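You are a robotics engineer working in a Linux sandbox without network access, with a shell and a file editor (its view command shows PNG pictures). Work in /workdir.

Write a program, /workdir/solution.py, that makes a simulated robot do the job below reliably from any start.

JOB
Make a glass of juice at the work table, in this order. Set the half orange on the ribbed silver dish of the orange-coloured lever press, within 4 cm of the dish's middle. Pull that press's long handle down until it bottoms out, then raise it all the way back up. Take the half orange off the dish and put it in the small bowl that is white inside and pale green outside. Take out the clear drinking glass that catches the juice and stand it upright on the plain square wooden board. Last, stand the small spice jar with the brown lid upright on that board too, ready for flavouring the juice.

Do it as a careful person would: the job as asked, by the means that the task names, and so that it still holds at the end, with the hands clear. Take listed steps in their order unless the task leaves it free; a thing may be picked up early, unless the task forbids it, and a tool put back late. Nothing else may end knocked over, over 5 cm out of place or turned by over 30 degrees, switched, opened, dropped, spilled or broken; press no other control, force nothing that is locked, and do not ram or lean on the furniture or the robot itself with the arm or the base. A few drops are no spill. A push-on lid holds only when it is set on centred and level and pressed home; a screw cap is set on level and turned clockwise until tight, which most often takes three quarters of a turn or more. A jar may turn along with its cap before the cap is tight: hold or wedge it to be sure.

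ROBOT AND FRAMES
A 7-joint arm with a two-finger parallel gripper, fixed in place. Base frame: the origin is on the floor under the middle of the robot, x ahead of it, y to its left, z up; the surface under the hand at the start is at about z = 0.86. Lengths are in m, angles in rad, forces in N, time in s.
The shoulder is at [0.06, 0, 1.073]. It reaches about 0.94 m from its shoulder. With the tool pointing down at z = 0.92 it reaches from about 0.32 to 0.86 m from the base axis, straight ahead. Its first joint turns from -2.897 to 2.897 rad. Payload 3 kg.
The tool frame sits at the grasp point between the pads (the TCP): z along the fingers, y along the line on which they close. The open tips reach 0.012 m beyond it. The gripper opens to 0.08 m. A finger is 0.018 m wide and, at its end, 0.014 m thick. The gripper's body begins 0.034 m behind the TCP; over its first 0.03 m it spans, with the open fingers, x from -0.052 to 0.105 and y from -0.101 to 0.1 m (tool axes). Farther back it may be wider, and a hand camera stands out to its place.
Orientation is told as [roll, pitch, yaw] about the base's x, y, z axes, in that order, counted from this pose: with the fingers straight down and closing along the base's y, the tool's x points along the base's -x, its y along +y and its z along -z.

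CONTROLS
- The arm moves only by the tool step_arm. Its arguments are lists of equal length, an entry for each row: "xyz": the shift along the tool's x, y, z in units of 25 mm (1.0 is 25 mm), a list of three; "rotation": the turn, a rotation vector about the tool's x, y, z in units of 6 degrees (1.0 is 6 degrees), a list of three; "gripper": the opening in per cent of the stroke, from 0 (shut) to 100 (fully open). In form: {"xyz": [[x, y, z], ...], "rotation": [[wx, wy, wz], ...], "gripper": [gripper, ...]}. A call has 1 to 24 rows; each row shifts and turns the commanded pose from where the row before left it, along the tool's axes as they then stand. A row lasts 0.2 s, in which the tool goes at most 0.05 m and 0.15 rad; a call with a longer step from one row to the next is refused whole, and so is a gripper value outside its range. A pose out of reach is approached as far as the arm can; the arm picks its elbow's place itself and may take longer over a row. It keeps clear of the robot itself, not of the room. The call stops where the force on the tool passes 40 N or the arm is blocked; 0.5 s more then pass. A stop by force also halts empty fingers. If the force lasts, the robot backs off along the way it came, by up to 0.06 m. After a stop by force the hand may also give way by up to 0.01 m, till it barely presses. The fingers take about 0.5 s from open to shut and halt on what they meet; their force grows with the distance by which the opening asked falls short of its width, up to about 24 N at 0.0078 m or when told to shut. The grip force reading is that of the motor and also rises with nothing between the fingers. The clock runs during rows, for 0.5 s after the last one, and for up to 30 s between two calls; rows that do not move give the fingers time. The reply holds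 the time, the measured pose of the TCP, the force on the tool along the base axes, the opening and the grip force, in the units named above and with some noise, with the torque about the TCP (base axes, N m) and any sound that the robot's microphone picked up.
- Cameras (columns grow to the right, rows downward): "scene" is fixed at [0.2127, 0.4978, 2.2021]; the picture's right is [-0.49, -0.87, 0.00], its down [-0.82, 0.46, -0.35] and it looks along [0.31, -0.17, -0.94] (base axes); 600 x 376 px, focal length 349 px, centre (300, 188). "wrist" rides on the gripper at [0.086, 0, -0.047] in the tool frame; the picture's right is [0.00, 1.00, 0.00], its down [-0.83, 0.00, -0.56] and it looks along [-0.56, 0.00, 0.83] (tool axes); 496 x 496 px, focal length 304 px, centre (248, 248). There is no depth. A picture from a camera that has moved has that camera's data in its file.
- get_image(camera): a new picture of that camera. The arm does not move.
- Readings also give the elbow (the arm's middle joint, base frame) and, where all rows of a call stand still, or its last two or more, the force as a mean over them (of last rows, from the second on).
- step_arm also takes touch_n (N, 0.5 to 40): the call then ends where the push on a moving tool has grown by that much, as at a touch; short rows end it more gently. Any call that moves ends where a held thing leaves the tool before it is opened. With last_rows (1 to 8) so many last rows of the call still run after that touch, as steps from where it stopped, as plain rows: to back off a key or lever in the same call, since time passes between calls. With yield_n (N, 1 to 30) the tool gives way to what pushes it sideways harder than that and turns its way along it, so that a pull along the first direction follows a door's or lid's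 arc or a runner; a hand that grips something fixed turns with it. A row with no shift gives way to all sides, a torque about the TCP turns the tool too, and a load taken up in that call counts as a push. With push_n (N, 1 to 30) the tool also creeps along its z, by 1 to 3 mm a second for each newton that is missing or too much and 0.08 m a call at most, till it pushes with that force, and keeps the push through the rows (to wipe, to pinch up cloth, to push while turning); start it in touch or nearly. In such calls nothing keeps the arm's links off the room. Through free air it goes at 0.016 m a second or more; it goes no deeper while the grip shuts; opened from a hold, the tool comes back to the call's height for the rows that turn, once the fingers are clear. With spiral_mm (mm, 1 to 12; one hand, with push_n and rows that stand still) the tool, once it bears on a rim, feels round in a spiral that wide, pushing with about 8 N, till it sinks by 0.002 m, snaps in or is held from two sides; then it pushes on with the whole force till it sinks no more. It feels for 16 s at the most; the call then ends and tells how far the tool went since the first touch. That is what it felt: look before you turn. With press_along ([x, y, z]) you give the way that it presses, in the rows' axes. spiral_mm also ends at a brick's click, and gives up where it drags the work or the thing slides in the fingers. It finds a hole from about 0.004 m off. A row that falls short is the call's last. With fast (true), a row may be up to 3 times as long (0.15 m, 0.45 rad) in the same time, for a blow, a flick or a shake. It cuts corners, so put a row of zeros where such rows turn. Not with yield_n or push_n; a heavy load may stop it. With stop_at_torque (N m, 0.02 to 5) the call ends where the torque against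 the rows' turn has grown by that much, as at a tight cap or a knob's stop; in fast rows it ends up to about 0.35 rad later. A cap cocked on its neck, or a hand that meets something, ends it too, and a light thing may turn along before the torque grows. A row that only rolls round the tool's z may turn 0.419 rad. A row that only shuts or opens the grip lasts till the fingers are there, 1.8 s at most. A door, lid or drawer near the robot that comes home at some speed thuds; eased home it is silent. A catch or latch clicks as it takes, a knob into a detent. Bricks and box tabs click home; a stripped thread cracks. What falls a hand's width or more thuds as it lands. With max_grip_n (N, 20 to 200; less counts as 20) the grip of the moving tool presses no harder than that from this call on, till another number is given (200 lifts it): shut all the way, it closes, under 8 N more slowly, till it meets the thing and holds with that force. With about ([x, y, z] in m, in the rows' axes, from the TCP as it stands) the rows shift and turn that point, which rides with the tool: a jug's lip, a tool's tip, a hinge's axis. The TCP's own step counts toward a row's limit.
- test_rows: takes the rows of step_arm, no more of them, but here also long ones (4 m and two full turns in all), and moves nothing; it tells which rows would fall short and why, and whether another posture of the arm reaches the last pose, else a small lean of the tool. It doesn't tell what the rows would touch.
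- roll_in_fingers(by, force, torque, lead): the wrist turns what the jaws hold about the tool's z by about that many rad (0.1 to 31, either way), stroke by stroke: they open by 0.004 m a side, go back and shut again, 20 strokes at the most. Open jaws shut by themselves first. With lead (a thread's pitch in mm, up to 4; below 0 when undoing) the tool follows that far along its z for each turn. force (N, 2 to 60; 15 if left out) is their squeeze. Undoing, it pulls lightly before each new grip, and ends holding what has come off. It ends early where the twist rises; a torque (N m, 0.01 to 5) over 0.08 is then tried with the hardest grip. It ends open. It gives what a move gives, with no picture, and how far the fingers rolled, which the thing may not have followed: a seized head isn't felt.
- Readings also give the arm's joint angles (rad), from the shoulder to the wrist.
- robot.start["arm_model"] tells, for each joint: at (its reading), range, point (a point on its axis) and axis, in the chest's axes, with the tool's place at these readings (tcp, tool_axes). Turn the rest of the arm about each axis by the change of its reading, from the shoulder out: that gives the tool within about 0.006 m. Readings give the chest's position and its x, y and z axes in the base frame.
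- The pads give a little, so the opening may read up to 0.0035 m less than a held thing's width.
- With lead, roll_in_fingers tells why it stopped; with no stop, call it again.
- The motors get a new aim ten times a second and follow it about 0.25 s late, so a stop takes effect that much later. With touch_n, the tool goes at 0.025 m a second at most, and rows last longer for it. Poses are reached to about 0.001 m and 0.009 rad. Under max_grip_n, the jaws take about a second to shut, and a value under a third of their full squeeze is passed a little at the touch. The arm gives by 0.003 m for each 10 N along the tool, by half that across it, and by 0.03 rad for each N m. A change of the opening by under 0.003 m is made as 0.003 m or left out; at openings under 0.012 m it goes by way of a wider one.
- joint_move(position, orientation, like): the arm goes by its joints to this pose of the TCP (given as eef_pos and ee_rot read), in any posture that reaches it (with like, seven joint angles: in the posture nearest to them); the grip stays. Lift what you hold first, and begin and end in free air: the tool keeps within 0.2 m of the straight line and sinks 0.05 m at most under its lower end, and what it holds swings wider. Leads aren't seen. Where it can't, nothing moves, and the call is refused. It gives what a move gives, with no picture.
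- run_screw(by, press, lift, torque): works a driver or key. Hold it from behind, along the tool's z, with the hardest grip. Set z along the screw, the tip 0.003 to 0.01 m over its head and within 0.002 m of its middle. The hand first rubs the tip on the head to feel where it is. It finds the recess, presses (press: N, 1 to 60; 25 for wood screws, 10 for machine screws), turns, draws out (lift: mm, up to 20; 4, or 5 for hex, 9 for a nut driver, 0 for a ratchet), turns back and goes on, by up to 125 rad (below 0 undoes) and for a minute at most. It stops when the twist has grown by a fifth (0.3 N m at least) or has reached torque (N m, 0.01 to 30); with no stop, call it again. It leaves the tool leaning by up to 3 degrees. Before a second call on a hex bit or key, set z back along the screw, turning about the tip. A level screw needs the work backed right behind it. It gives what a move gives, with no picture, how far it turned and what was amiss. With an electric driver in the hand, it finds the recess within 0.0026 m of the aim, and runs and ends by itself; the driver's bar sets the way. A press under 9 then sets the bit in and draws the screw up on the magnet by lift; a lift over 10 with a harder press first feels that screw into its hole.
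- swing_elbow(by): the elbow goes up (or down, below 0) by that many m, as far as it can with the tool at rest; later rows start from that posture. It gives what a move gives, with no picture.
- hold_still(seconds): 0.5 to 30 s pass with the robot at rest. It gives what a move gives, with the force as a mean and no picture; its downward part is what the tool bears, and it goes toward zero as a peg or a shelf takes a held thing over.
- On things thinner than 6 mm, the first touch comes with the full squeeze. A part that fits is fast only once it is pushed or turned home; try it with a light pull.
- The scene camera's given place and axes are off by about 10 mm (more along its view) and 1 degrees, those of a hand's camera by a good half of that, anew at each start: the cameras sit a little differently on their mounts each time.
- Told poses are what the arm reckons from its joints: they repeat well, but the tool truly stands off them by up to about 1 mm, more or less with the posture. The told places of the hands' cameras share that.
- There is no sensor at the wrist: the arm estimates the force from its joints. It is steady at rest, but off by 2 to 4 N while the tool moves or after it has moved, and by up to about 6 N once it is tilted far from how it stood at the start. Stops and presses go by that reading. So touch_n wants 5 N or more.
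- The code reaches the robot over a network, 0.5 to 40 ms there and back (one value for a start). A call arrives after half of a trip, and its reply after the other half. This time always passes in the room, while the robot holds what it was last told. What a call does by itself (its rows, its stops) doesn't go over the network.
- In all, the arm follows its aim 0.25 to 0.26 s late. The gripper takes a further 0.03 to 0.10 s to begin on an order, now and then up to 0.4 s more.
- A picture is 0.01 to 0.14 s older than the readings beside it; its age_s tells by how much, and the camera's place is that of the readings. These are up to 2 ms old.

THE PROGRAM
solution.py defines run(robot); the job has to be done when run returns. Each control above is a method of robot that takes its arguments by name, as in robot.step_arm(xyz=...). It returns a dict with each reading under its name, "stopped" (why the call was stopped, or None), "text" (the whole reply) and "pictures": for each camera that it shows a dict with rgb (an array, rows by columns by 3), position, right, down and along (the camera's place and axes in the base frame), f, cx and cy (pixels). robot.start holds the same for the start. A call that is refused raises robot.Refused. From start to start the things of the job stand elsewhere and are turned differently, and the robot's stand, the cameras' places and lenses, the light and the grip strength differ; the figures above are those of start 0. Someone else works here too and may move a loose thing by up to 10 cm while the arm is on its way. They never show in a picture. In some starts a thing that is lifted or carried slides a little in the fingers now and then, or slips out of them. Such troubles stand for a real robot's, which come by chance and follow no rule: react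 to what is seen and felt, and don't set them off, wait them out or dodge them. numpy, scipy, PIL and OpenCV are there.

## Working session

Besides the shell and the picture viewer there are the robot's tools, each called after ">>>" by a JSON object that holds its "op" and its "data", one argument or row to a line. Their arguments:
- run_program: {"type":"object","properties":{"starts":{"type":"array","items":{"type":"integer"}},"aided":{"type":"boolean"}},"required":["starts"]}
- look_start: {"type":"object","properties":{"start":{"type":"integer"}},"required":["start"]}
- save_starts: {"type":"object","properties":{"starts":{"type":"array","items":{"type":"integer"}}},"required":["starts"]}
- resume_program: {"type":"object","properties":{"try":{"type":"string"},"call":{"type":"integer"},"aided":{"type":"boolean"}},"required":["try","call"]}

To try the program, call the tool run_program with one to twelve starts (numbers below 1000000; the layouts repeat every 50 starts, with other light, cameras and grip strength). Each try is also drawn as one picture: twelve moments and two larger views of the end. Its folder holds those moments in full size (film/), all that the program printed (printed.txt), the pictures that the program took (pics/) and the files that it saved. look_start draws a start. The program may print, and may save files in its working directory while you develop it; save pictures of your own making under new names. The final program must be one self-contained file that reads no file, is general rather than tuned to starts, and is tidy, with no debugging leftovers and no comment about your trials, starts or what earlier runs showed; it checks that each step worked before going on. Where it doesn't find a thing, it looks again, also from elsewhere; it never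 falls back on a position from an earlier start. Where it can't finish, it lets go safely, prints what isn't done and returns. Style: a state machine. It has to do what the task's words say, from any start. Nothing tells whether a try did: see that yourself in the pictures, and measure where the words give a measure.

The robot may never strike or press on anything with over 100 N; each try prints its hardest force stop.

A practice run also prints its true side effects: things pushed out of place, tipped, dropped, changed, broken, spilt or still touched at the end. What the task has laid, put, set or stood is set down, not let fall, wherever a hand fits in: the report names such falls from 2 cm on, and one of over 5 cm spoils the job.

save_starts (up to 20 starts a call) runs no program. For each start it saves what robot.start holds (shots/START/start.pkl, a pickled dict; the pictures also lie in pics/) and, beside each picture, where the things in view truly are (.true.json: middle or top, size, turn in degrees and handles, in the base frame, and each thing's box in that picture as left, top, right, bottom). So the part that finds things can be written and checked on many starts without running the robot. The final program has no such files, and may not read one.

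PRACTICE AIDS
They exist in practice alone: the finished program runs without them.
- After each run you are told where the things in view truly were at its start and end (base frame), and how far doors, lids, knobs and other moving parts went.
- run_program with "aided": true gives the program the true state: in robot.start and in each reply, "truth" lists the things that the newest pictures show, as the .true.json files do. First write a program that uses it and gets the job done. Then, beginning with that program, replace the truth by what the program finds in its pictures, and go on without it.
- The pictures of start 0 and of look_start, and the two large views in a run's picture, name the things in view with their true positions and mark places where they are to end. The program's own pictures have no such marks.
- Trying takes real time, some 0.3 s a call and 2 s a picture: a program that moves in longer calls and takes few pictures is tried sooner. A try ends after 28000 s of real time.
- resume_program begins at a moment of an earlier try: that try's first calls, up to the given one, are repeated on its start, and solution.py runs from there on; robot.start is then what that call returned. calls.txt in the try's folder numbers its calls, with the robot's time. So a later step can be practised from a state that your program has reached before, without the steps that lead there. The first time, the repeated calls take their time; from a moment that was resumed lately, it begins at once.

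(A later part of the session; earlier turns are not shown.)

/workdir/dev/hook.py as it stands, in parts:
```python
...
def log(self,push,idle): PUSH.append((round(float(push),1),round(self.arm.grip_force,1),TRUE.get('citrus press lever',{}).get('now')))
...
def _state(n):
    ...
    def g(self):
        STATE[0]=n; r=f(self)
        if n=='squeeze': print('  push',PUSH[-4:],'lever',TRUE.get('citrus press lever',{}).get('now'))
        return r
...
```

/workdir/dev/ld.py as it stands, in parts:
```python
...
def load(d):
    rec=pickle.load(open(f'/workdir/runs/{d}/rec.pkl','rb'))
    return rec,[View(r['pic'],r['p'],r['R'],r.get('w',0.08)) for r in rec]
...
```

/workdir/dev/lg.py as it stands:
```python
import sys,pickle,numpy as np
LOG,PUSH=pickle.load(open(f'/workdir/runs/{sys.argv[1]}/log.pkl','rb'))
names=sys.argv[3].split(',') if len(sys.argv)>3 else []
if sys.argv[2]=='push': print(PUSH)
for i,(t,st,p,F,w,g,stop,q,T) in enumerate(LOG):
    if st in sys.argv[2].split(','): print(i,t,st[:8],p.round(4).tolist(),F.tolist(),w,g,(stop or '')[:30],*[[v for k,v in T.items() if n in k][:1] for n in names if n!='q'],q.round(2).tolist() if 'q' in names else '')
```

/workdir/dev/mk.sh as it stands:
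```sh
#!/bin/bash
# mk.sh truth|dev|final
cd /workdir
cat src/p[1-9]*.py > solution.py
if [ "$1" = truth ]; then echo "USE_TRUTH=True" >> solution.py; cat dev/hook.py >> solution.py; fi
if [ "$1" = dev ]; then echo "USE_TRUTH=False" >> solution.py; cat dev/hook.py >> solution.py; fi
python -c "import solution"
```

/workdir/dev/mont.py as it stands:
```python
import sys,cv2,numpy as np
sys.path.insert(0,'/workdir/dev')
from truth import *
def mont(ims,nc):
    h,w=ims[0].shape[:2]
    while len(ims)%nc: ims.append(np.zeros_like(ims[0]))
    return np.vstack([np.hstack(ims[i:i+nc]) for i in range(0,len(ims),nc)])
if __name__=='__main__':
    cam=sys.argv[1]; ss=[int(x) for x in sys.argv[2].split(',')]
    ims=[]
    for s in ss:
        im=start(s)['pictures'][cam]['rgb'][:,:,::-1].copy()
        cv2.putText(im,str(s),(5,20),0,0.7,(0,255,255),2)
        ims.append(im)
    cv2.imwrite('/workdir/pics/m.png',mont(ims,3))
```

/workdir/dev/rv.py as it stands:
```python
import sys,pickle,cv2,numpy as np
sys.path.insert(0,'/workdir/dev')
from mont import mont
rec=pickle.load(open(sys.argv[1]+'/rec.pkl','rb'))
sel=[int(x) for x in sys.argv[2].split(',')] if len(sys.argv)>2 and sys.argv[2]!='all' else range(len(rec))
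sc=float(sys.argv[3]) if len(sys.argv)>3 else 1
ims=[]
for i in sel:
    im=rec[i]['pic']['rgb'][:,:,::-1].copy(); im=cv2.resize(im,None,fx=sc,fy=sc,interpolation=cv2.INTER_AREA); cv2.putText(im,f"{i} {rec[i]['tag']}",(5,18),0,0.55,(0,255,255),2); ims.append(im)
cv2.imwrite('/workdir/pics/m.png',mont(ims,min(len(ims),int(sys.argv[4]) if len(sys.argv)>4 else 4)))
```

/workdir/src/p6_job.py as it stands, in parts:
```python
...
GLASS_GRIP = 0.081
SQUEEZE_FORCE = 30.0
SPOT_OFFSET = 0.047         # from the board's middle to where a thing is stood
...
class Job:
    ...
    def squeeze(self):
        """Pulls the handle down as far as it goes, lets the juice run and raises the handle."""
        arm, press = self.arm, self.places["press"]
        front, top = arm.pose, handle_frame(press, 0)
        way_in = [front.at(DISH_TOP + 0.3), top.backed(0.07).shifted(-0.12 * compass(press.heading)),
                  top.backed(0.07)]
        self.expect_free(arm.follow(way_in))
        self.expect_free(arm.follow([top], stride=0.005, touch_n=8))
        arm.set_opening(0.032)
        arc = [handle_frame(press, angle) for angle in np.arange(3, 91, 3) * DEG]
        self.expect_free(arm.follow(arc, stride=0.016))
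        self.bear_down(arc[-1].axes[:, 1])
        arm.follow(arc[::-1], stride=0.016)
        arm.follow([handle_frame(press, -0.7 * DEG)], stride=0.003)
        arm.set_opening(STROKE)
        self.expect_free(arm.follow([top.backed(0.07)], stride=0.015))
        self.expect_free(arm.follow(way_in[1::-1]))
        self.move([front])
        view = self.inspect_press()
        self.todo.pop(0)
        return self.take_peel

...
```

View /workdir/runs/022_start1/film.png

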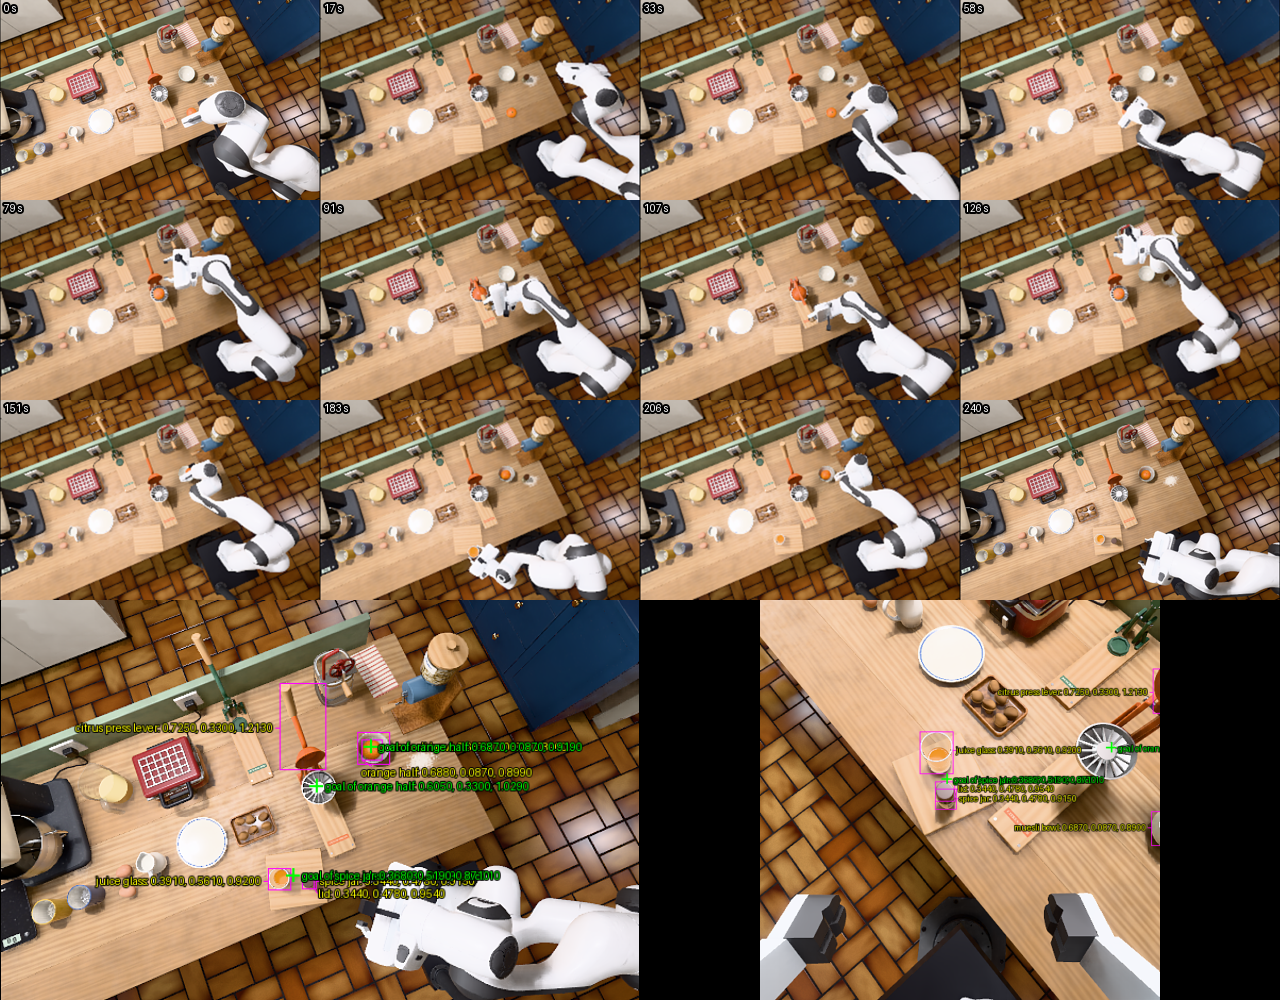

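```bash
cd /workdir; python dev/lg.py 022_start1 squeeze lever | tail -32 | cut -c1-130;python dev/lg.py 022_start17 squeeze lever | tail -22| cut -c1-130; python dev/lg.py 022_start1 fill_bowl orange | cut -c1-150; python dev/lg.py 022_start1 take_glass,stand_glass glass | cut -c1-150;  python dev/lg.py 022_start1 take_jar,stand_jar jar | cut -c1-150; python - <<'EOF'
import pickle
rec=pickle.load(open('/workdir/runs/022_start1/rec.pkl','rb')); print([(i,r['tag']) for i,r in enumerate(rec)][12:])
EOF
```

```text
36 90.8 squeeze [0.489, 0.3334, 1.2582] [1.5, -3.9, -0.4] 0.0323 0.4  [([0.57, 0.33, 1.158], None, 72.8)] 
37 92.7 squeeze [0.443, 0.3333, 1.1889] [1.9, -3.6, 0.8] 0.0323 0.7  [([0.551, 0.33, 1.119], None, 90.8)] 
38 93.4 squeeze [0.4417, 0.3328, 1.1856] [3.0, -4.6, -0.7] 0.0323 0.1  [([0.551, 0.33, 1.117], None, 91.5)] 
39 94.1 squeeze [0.4406, 0.333, 1.1817] [0.3, -5.1, 0.0] 0.0323 0.4  [([0.55, 0.33, 1.115], None, 92.4)] 
40 94.8 squeeze [0.4397, 0.3335, 1.1778] [1.3, -4.1, 1.4] 0.0323 0.3  [([0.549, 0.33, 1.113], None, 93.2)] 
41 95.5 squeeze [0.4383, 0.3331, 1.1743] [1.0, -4.4, 1.2] 0.0323 0.4  [([0.549, 0.33, 1.111], None, 94.0)] 
42 96.2 squeeze [0.4373, 0.3333, 1.1702] [0.3, -4.9, 1.7] 0.0323 0.0  [([0.549, 0.33, 1.11], None, 94.4)] 
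43 97.0 squeeze [0.436, 0.3328, 1.1669] [2.7, -3.6, 4.1] 0.0327 1.2  [([0.549, 0.33, 1.11], None, 94.6)] 
44 97.7 squeeze [0.4354, 0.3328, 1.1644] [0.6, -5.0, 6.8] 0.0331 3.0  [([0.548, 0.33, 1.108], None, 95.2)] 
45 98.4 squeeze [0.4348, 0.333, 1.1623] [0.6, -5.3, 12.3] 0.0334 4.5  [([0.548, 0.33, 1.107], None, 95.6)] 
46 99.1 squeeze [0.434, 0.3332, 1.1602] [2.5, -5.0, 16.4] 0.0342 7.6  [([0.548, 0.33, 1.106], None, 96.0)] 
47 99.8 squeeze [0.4335, 0.3329, 1.1597] [2.6, -5.0, 18.7] 0.0346 8.3  [([0.548, 0.33, 1.106], None, 96.1)] 
48 100.5 squeeze [0.4335, 0.3331, 1.1587] [4.9, -2.7, 22.4] 0.035 10.5  [([0.548, 0.33, 1.106], None, 96.3)] 
49 101.7 squeeze [0.4334, 0.3331, 1.1582] [5.3, -2.9, 24.0] 0.0353 11.4  [([0.548, 0.33, 1.105], None, 96.3)] 
50 102.5 squeeze [0.4329, 0.3331, 1.1569] [3.2, -3.5, 27.1] 0.0353 12.5  [([0.548, 0.33, 1.105], None, 96.6)] 
51 103.2 squeeze [0.4325, 0.3331, 1.1558] [2.9, -2.5, 27.8] 0.0353 13.5  [([0.548, 0.33, 1.104], None, 96.8)] 
52 103.9 squeeze [0.4318, 0.3329, 1.1546] [3.8, -3.6, 28.9] 0.0357 13.4  [([0.547, 0.33, 1.104], None, 97.2)] 
53 104.6 squeeze [0.4317, 0.3329, 1.1544] [6.0, -2.9, 29.0] 0.0357 13.6  [([0.547, 0.33, 1.103], None, 97.2)] 
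54 105.3 squeeze [0.4312, 0.3328, 1.1533] [4.7, -3.5, 29.6] 0.0357 13.4  [([0.547, 0.33, 1.103], None, 97.4)] 
55 106.0 squeeze [0.4313, 0.3329, 1.1526] [4.7, -3.5, 30.6] 0.0357 14.1  [([0.547, 0.33, 1.103], None, 97.5)] 
56 106.7 squeeze [0.4309, 0.333, 1.1513] [3.9, -3.3, 30.5] 0.0357 14.1  [([0.547, 0.33, 1.102], None, 97.8)] 
57 107.5 squeeze [0.4308, 0.3329, 1.1511] [5.2, -3.1, 30.7] 0.0361 14.7  [([0.547, 0.33, 1.102], None, 97.9)] 
58 113.0 squeeze [0.4308, 0.3329, 1.1511] [5.1, -3.1, 30.8] 0.0361 14.5  [([0.547, 0.33, 1.102], None, 97.9)] 
59 118.3 squeeze [0.675, 0.3339, 1.328] [-0.4, -3.3, 0.5] 0.0323 0.1  [([0.658, 0.33, 1.216], None, 28.6)] 
60 120.6 squeeze [0.7845, 0.3328, 1.3073] [1.0, -2.9, 0.2] 0.0323 0.1  [([0.719, 0.33, 1.214], None, 3.0)] 
61 122.7 squeeze [0.7985, 0.3322, 1.3196] [2.2, -2.8, 1.2] 0.0323 0.1  [([0.725, 0.33, 1.213], None, 0.6)] 
62 124.2 squeeze [0.7985, 0.3321, 1.3197] [2.3, -2.8, 1.2] 0.0802 0.1  [([0.725, 0.33, 1.213], None, 0.6)] 
63 126.0 squeeze [0.7669, 0.2686, 1.3293] [1.0, -2.8, 0.5] 0.0802 0.0  [([0.725, 0.33, 1.213], None, 0.6)] 
64 131.3 squeeze [0.4547, 0.3293, 1.3294] [1.2, -2.1, 0.7] 0.0802 0.0  [([0.725, 0.33, 1.213], None, 0.6)] 
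65 133.1 squeeze [0.4556, 0.3302, 1.1688] [-0.1, -3.7, -0.9] 0.0802 0.1  [([0.725, 0.33, 1.213], None, 0.6)] 
66 134.7 squeeze [0.4558, 0.33, 1.1689] [0.3, -2.8, 0.4] 0.0802 0.0  [([0.725, 0.33, 1.213], None, 0.6)] 
67 135.5 squeeze [0.4558, 0.33, 1.1688] [0.3, -2.7, 0.4] 0.0802 0.0  [([0.725, 0.33, 1.213], None, 0.6)] 
40 96.9 squeeze [0.4387, 0.2331, 1.1783] [0.1, 0.4, -0.7] 0.0325 0.5  [([0.549, 0.231, 1.113], None, 93.0)] 
41 97.6 squeeze [0.4369, 0.2335, 1.1746] [-1.5, 1.4, -0.3] 0.0325 0.6  [([0.548, 0.231, 1.111], None, 93.9)] 
42 98.3 squeeze [0.4365, 0.2332, 1.1705] [-0.6, 1.1, 1.4] 0.0322 0.2  [([0.548, 0.231, 1.11], None, 94.5)] 
43 99.0 squeeze [0.435, 0.2338, 1.167] [0.6, 0.7, 1.9] 0.0325 0.0  [([0.548, 0.231, 1.11], None, 94.6)] 
44 99.7 squeeze [0.4341, 0.2336, 1.1648] [-0.2, 2.5, 6.2] 0.033 2.7  [([0.548, 0.231, 1.109], None, 95.0)] 
45 100.4 squeeze [0.4335, 0.2336, 1.1626] [2.0, 3.1, 10.2] 0.0336 3.9  [([0.548, 0.231, 1.108], None, 95.5)] 
46 101.1 squeeze [0.4327, 0.2337, 1.1603] [2.5, 3.2, 13.2] 0.0342 6.6  [([0.547, 0.231, 1.107], None, 95.9)] 
47 101.8 squeeze [0.4319, 0.2338, 1.1588] [3.5, 2.6, 19.2] 0.035 9.6  [([0.547, 0.231, 1.106], None, 96.2)] 
48 103.0 squeeze [0.4318, 0.2338, 1.1578] [4.4, 3.3, 23.4] 0.035 11.6  [([0.547, 0.231, 1.105], None, 96.4)] 
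49 103.7 squeeze [0.4317, 0.2338, 1.1573] [4.4, 3.7, 26.9] 0.0353 12.6  [([0.547, 0.231, 1.105], None, 96.4)] 
50 104.4 squeeze [0.4314, 0.2339, 1.1568] [4.3, 3.8, 29.3] 0.0356 13.9  [([0.547, 0.231, 1.105], None, 96.5)] 
51 109.9 squeeze [0.4313, 0.2339, 1.1568] [4.1, 3.8, 29.2] 0.0356 14.2  [([0.547, 0.231, 1.105], None, 96.5)] 
52 115.2 squeeze [0.6738, 0.2337, 1.3289] [-0.8, 0.6, 0.1] 0.0319 0.1  [([0.657, 0.231, 1.216], None, 28.4)] 
53 117.5 squeeze [0.7828, 0.2336, 1.3089] [-0.5, 0.8, 0.9] 0.0319 0.0  [([0.719, 0.231, 1.214], None, 3.0)] 
54 119.6 squeeze [0.7984, 0.233, 1.3187] [0.4, 0.7, 1.1] 0.0319 0.1  [([0.725, 0.231, 1.213], None, 0.2)] 
55 120.7 squeeze [0.7984, 0.2327, 1.3188] [0.4, 0.7, 1.2] 0.0801 0.1  [([0.725, 0.231, 1.213], None, 0.1)] 
56 122.4 squeeze [0.7668, 0.1704, 1.3296] [0.1, 0.4, 0.9] 0.0801 0.1  [([0.725, 0.231, 1.213], None, 0.1)] 
57 127.7 squeeze [0.4547, 0.2304, 1.3264] [1.7, 0.1, 1.1] 0.0801 0.0  [([0.725, 0.231, 1.213], None, 0.1)] 
58 128.4 squeeze [0.4545, 0.2304, 1.3268] [2.6, -0.8, 1.2] 0.0801 0.0  [([0.725, 0.231, 1.213], None, 0.1)] 
59 129.9 squeeze [0.4554, 0.2294, 1.1687] [0.1, -0.5, 1.4] 0.0801 0.1  [([0.725, 0.231, 1.213], None, 0.1)] 
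60 131.6 squeeze [0.4542, 0.2317, 1.1694] [-0.2, -1.5, 2.5] 0.0801 0.1  [([0.725, 0.231, 1.213], None, 0.1)] 
61 132.4 squeeze [0.4542, 0.2316, 1.1694] [-0.1, -1.2, 2.7] 0.0801 0.1  [([0.725, 0.231, 1.213], None, 0.1)] 
74 151.2 fill_bow [0.6551, 0.0819, 1.0336] [2.0, -1.3, 0.6] 0.0676 10.0  [([0.656, 0.083, 1.032], 0, None)] 
75 153.5 fill_bow [0.6868, 0.0862, 0.95] [0.4, -3.5, 0.0] 0.0676 9.6  [([0.687, 0.087, 0.948], 1, None)] 
76 156.4 fill_bow [0.6872, 0.0863, 0.9181] [-0.2, -3.1, 1.8] 0.0676 9.6  [([0.688, 0.087, 0.916], 0, None)] 
77 157.4 fill_bow [0.6872, 0.0864, 0.9179] [-0.1, -2.3, 1.9] 0.0707 0.0  [([0.688, 0.087, 0.899], 2, None)] 
78 158.5 fill_bow [0.6872, 0.0863, 0.9182] [0.9, -1.6, 0.3] 0.0638 0.1  [([0.688, 0.087, 0.899], 2, None)] 
79 161.4 fill_bow [0.6561, 0.0825, 1.0343] [1.4, -1.4, -0.1] 0.0638 0.0  [([0.688, 0.087, 0.899], 2, None)] 
80 162.5 fill_bow [0.6562, 0.0825, 1.0342] [1.6, -2.2, 0.2] 0.0798 0.1  [([0.688, 0.087, 0.899], 2, None)] 
81 168.2 take_gla [0.4893, 0.3699, 0.9644] [2.2, -1.3, 0.3] 0.0798 0.0  [([0.605, 0.33, 0.924], 0, None)] 
82 169.3 take_gla [0.5008, 0.3787, 0.9574] [1.1, -1.2, 2.0] 0.0798 0.1  [([0.605, 0.33, 0.924], 0, None)] 
83 170.7 take_gla [0.5388, 0.3606, 0.9573] [0.6, 2.1, 0.0] 0.0798 0.1  [([0.605, 0.33, 0.924], 0, None)] 
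84 174.2 take_gla [0.6, 0.3327, 0.9574] [0.8, 1.2, -1.1] 0.0798 0.1  [([0.605, 0.33, 0.924], 0, None)] 
85 175.5 take_gla [0.6, 0.3329, 0.9575] [0.8, 0.7, -1.3] 0.065 38.8  [([0.606, 0.331, 0.924], 1, None)] 
86 176.4 take_gla [0.6, 0.3328, 0.9624] [2.8, -0.1, -1.8] 0.065 38.8  [([0.605, 0.331, 0.929], 1, None)] 
87 179.5 take_gla [0.4994, 0.379, 0.9822] [2.3, 0.3, -0.9] 0.065 39.2  [([0.505, 0.377, 0.949], 1, None)] 
88 183.5 stand_gl [0.282, 0.4976, 1.014] [1.7, -3.1, -0.1] 0.065 39.3  [([0.287, 0.502, 0.98], 1, None)] 
89 186.0 stand_gl [0.387, 0.5562, 0.9841] [3.1, -1.5, -1.6] 0.065 38.7  [([0.392, 0.56, 0.95], 1, None)] 
90 187.1 stand_gl [0.3866, 0.5565, 0.9652] [1.8, -0.9, -1.7] 0.065 38.9  [([0.391, 0.561, 0.931], 1, None)] 
91 190.3 stand_gl [0.3868, 0.5566, 0.9536] [0.1, -2.7, 1.5] 0.065 38.5 stopped in row 13: the force o [([0.391, 0.561, 0.92], 0, None)] 
92 191.4 stand_gl [0.3868, 0.5567, 0.9536] [0.3, -2.7, 1.7] 0.0798 0.0  [([0.391, 0.561, 0.92], 0, None)] 
93 194.3 stand_gl [0.2821, 0.4979, 1.0134] [1.9, -1.7, 1.1] 0.0798 0.1  [([0.391, 0.561, 0.92], 0, None)] 
94 200.1 take_jar [0.3994, 0.3092, 1.0146] [1.0, 0.4, 0.3] 0.0798 0.1  [([0.605, -0.027, 0.903], 0, None)] 
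95 204.4 take_jar [0.6063, -0.0273, 1.0072] [1.1, -3.4, 1.5] 0.0798 0.0  [([0.605, -0.027, 0.903], 0, None)] 
96 205.7 take_jar [0.6047, -0.0267, 0.965] [1.9, -4.2, 2.0] 0.0798 0.1  [([0.605, -0.027, 0.903], 0, None)] 
97 208.7 take_jar [0.605, -0.0272, 0.9153] [1.9, -1.5, 2.3] 0.0798 0.1  [([0.605, -0.027, 0.903], 0, None)] 
98 209.8 take_jar [0.605, -0.0273, 0.9154] [3.1, -2.8, 1.7] 0.0433 39.4  [([0.605, -0.026, 0.903], 0, None)] 
99 211.9 take_jar [0.6048, -0.0269, 0.9552] [2.3, -3.8, -0.4] 0.0433 39.2  [([0.605, -0.026, 0.943], 0, None)] 
100 217.6 stand_ja [0.3923, 0.3892, 1.0168] [4.7, -2.4, 0.5] 0.0433 38.8  [([0.391, 0.39, 1.004], 0, None)] 
101 219.6 stand_ja [0.3455, 0.4798, 1.0155] [1.3, -2.3, 0.6] 0.0433 38.9  [([0.344, 0.48, 1.003], 0, None)] 
102 221.7 stand_ja [0.3446, 0.478, 0.9395] [0.5, -2.0, -0.3] 0.0433 38.4  [([0.344, 0.479, 0.927], 0, None)] 
103 224.8 stand_ja [0.3452, 0.4784, 0.9273] [1.3, -3.0, 3.6] 0.0433 38.6 stopped in row 13: the force o [([0.344, 0.479, 0.915], 0, None)] 
104 225.9 stand_ja [0.3452, 0.4784, 0.9273] [1.5, -2.4, 3.4] 0.0623 0.2  [([0.344, 0.478, 0.915], 0, None)] 
105 228.2 stand_ja [0.3443, 0.4781, 1.0174] [1.2, -2.8, 0.8] 0.0623 0.1  [([0.344, 0.478, 0.915], 0, None)] 
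106 229.5 stand_ja [0.3443, 0.4781, 1.0173] [1.2, -2.8, 0.8] 0.0802 0.0  [([0.344, 0.478, 0.915], 0, None)] 
[(12, 'survey'), (13, 'survey'), (14, 'take_orange'), (15, 'load_press'), (16, 'squeeze'), (17, 'take_peel'), (18, 'fill_bowl'), (19, 'fill_bowl'), (20, 'take_glass'), (21, 'stand_glass'), (22, 'stand_glass'), (23, 'take_jar'), (24, 'stand_jar'), (25, 'stand_jar'), (26, 'final_check'), (27, 'final_check'), (28, 'final_check')]
```

```bash
cd /workdir; python - <<'EOF'
import pickle
for r in ('022_start1','022_start17'):
    LOG,PUSH=pickle.load(open(f'/workdir/runs/{r}/log.pkl','rb'))
    for t,st,p,F,w,g,stop,q,T in LOG:
        if st=='squeeze' and (T['citrus press lever'][2]>94.3 or 0<T['citrus press lever'][2]<5): print(t,F[2],T['citrus press lever'][2],T['orange half'][:2],T['juice glass'][:2])
    rec=pickle.load(open(f'/workdir/runs/{r}/rec.pkl','rb'))
    for i in (15,16): print([t for t in rec[i]['truth'] if t['name'] in('orange half',)])
EOF
python dev/rv.py runs/022_start1 13,14,15,16,17,18,19,20,21,22,23,24,25,27 0.8 5
```

```text
96.2 1.7 94.4 ([0.604, 0.332, 1.047], 0) ([0.605, 0.33, 0.924], 0)
97.0 4.1 94.6 ([0.604, 0.332, 1.047], 0) ([0.605, 0.33, 0.924], 0)
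97.7 6.8 95.2 ([0.604, 0.332, 1.047], 0) ([0.605, 0.33, 0.924], 0)
98.4 12.3 95.6 ([0.604, 0.332, 1.047], 0) ([0.605, 0.33, 0.924], 0)
99.1 16.4 96.0 ([0.604, 0.332, 1.046], 0) ([0.605, 0.33, 0.924], 0)
99.8 18.7 96.1 ([0.604, 0.332, 1.046], 0) ([0.605, 0.33, 0.924], 0)
100.5 22.4 96.3 ([0.604, 0.332, 1.046], 0) ([0.605, 0.33, 0.924], 0)
101.7 24.0 96.3 ([0.604, 0.332, 1.046], 0) ([0.605, 0.33, 0.924], 0)
102.5 27.1 96.6 ([0.604, 0.332, 1.046], 0) ([0.605, 0.33, 0.924], 0)
103.2 27.8 96.8 ([0.604, 0.332, 1.046], 0) ([0.605, 0.33, 0.924], 0)
103.9 28.9 97.2 ([0.604, 0.332, 1.046], 0) ([0.605, 0.33, 0.924], 0)
104.6 29.0 97.2 ([0.604, 0.332, 1.046], 0) ([0.605, 0.33, 0.924], 0)
105.3 29.6 97.4 ([0.604, 0.332, 1.045], 0) ([0.605, 0.33, 0.924], 0)
106.0 30.6 97.5 ([0.604, 0.332, 1.045], 0) ([0.605, 0.33, 0.924], 0)
106.7 30.5 97.8 ([0.604, 0.332, 1.045], 0) ([0.605, 0.33, 0.924], 0)
107.5 30.7 97.9 ([0.604, 0.332, 1.045], 0) ([0.605, 0.33, 0.924], 0)
113.0 30.8 97.9 ([0.604, 0.332, 1.045], 0) ([0.605, 0.33, 0.924], 0)
120.6 0.2 3.0 ([0.604, 0.332, 1.047], 0) ([0.605, 0.33, 0.924], 0)
122.7 1.2 0.6 ([0.604, 0.332, 1.047], 0) ([0.605, 0.33, 0.924], 0)
124.2 1.2 0.6 ([0.604, 0.332, 1.047], 0) ([0.605, 0.33, 0.924], 0)
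126.0 0.5 0.6 ([0.604, 0.332, 1.047], 0) ([0.605, 0.33, 0.924], 0)
131.3 0.7 0.6 ([0.604, 0.332, 1.047], 0) ([0.605, 0.33, 0.924], 0)
133.1 -0.9 0.6 ([0.604, 0.332, 1.047], 0) ([0.605, 0.33, 0.924], 0)
134.7 0.4 0.6 ([0.604, 0.332, 1.047], 0) ([0.605, 0.33, 0.924], 0)
135.5 0.4 0.6 ([0.604, 0.332, 1.047], 0) ([0.605, 0.33, 0.924], 0)
[{'name': 'orange half', 'centre': [0.604, 0.332, 1.047], 'size': [0.074, 0.074, 0.037], 'yaw': -67.0, 'tilt': 0, 'foot_top_z': [1.029, 1.066], '_held': False}]
[{'name': 'orange half', 'centre': [0.604, 0.332, 1.047], 'size': [0.074, 0.074, 0.037], 'yaw': -67.0, 'tilt': 0, 'foot_top_z': [1.028, 1.065], '_held': False}]
98.3 1.4 94.5 ([0.603, 0.23, 1.047], 0) ([0.604, 0.23, 0.924], 0)
99.0 1.9 94.6 ([0.603, 0.23, 1.047], 0) ([0.604, 0.23, 0.924], 0)
99.7 6.2 95.0 ([0.603, 0.23, 1.047], 0) ([0.604, 0.23, 0.924], 0)
100.4 10.2 95.5 ([0.604, 0.23, 1.047], 0) ([0.604, 0.23, 0.924], 0)
101.1 13.2 95.9 ([0.604, 0.23, 1.046], 0) ([0.604, 0.23, 0.924], 0)
101.8 19.2 96.2 ([0.604, 0.23, 1.046], 0) ([0.604, 0.23, 0.924], 0)
103.0 23.4 96.4 ([0.604, 0.23, 1.046], 0) ([0.604, 0.23, 0.924], 0)
103.7 26.9 96.4 ([0.604, 0.23, 1.046], 0) ([0.604, 0.23, 0.924], 0)
104.4 29.3 96.5 ([0.604, 0.23, 1.046], 0) ([0.604, 0.23, 0.924], 0)
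109.9 29.2 96.5 ([0.604, 0.23, 1.046], 0) ([0.604, 0.23, 0.924], 0)
117.5 0.9 3.0 ([0.603, 0.23, 1.047], 0) ([0.604, 0.23, 0.924], 0)
119.6 1.1 0.2 ([0.603, 0.23, 1.047], 0) ([0.604, 0.23, 0.924], 0)
120.7 1.2 0.1 ([0.603, 0.23, 1.047], 0) ([0.604, 0.23, 0.924], 0)
122.4 0.9 0.1 ([0.603, 0.23, 1.047], 0) ([0.604, 0.23, 0.924], 0)
127.7 1.1 0.1 ([0.603, 0.23, 1.047], 0) ([0.604, 0.23, 0.924], 0)
128.4 1.2 0.1 ([0.603, 0.23, 1.047], 0) ([0.604, 0.23, 0.924], 0)
129.9 1.4 0.1 ([0.603, 0.23, 1.047], 0) ([0.604, 0.23, 0.924], 0)
131.6 2.5 0.1 ([0.603, 0.23, 1.047], 0) ([0.604, 0.23, 0.924], 0)
132.4 2.7 0.1 ([0.603, 0.23, 1.047], 0) ([0.604, 0.23, 0.924], 0)
[{'name': 'orange half', 'centre': [0.603, 0.23, 1.047], 'size': [0.074, 0.074, 0.037], 'yaw': 27.0, 'tilt': 0, 'foot_top_z': [1.029, 1.066], '_held': False}]
[{'name': 'orange half', 'centre': [0.603, 0.23, 1.047], 'size': [0.074, 0.074, 0.037], 'yaw': 27.0, 'tilt': 0, 'foot_top_z': [1.029, 1.066], '_held': False}]
```

View /workdir/pics/m.png

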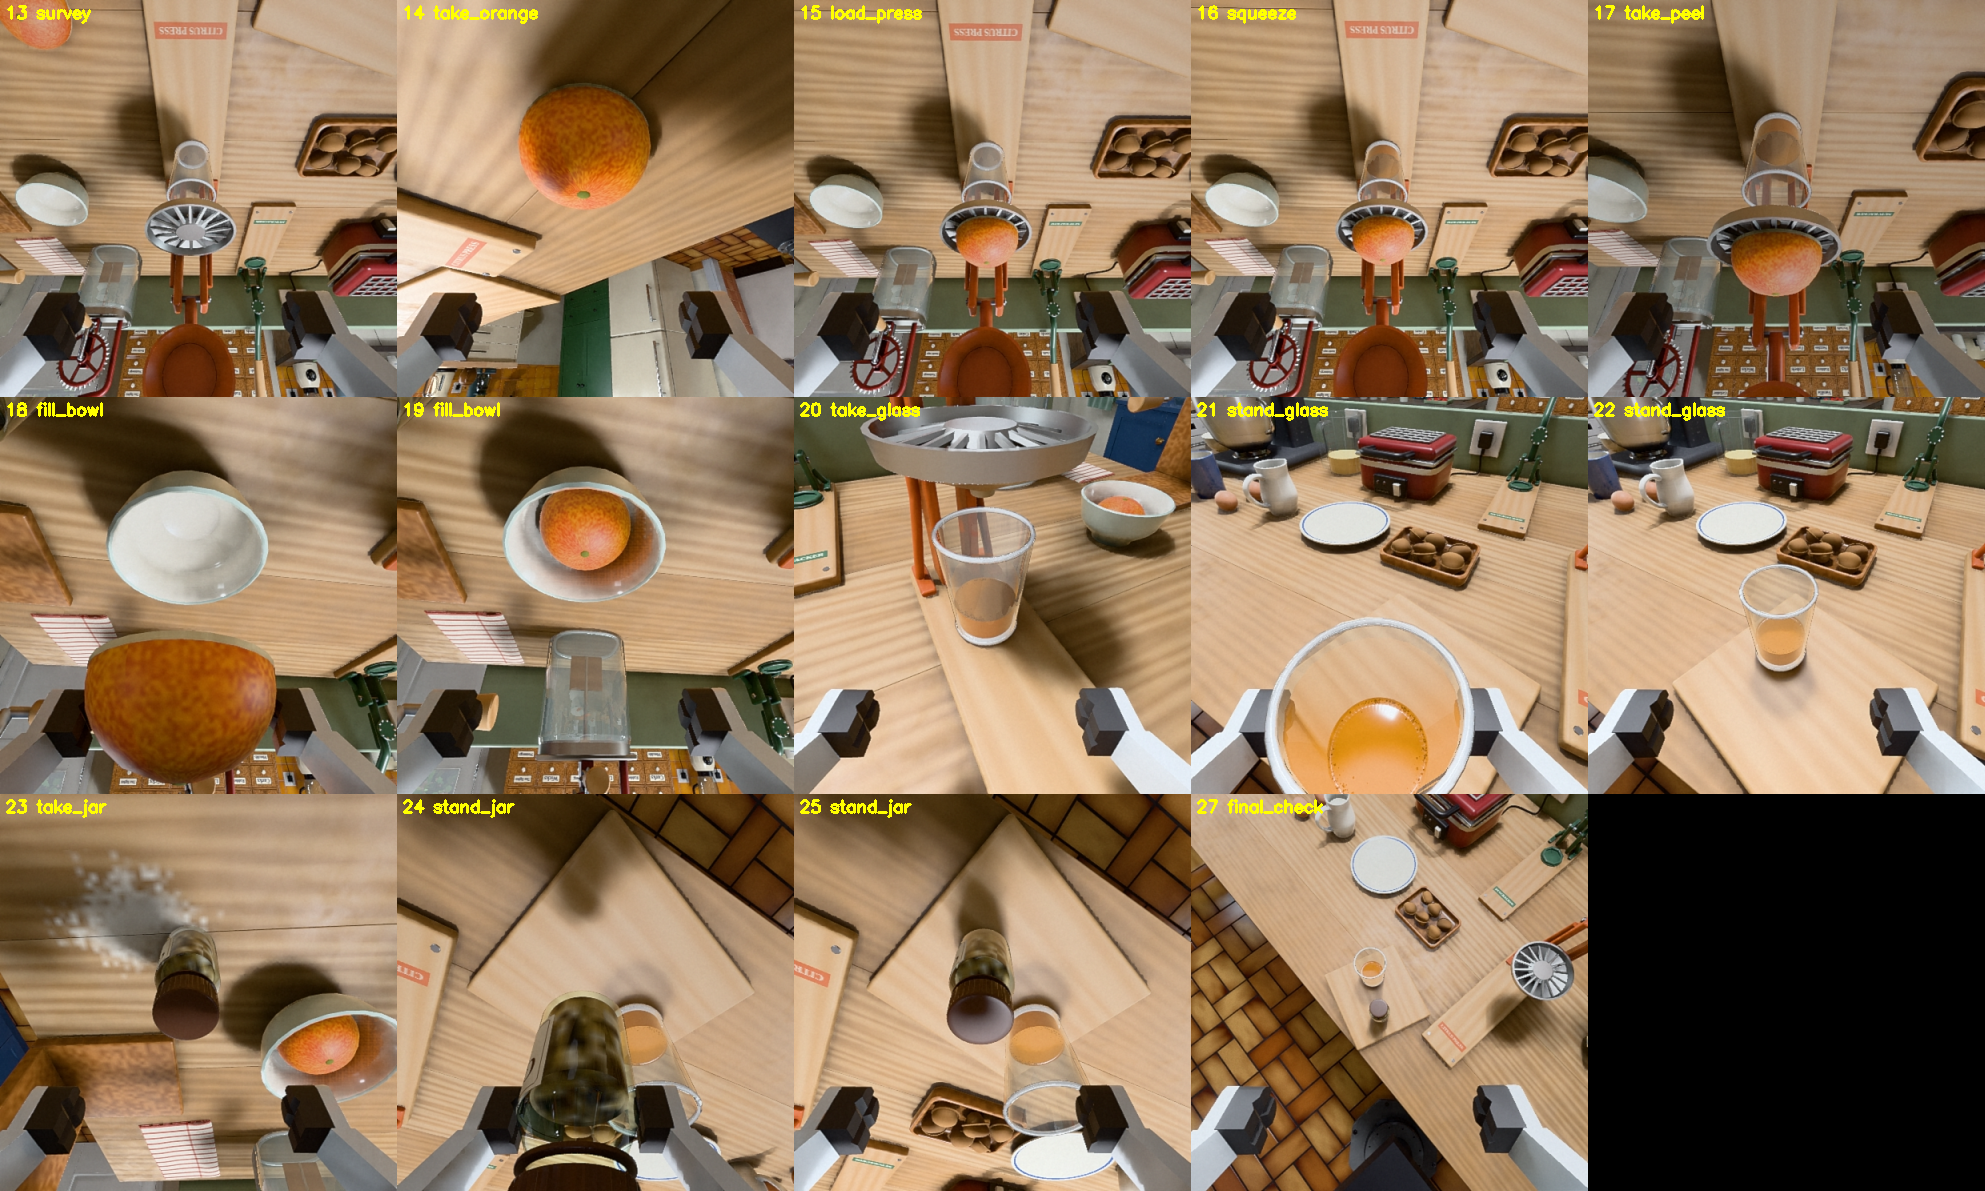

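```bash
cd /workdir; sed -i 's/SQUEEZE_FORCE = 30.0/SQUEEZE_FORCE = 27.0/; s/-0.7 \* DEG/-1.0 * DEG/' src/p6_job.py; sed -i "s/print('  push',PUSH\[-4:\]/print('  push',PUSH[-1]/" dev/hook.py; dev/mk.sh truth
```

```text
(no output)
```

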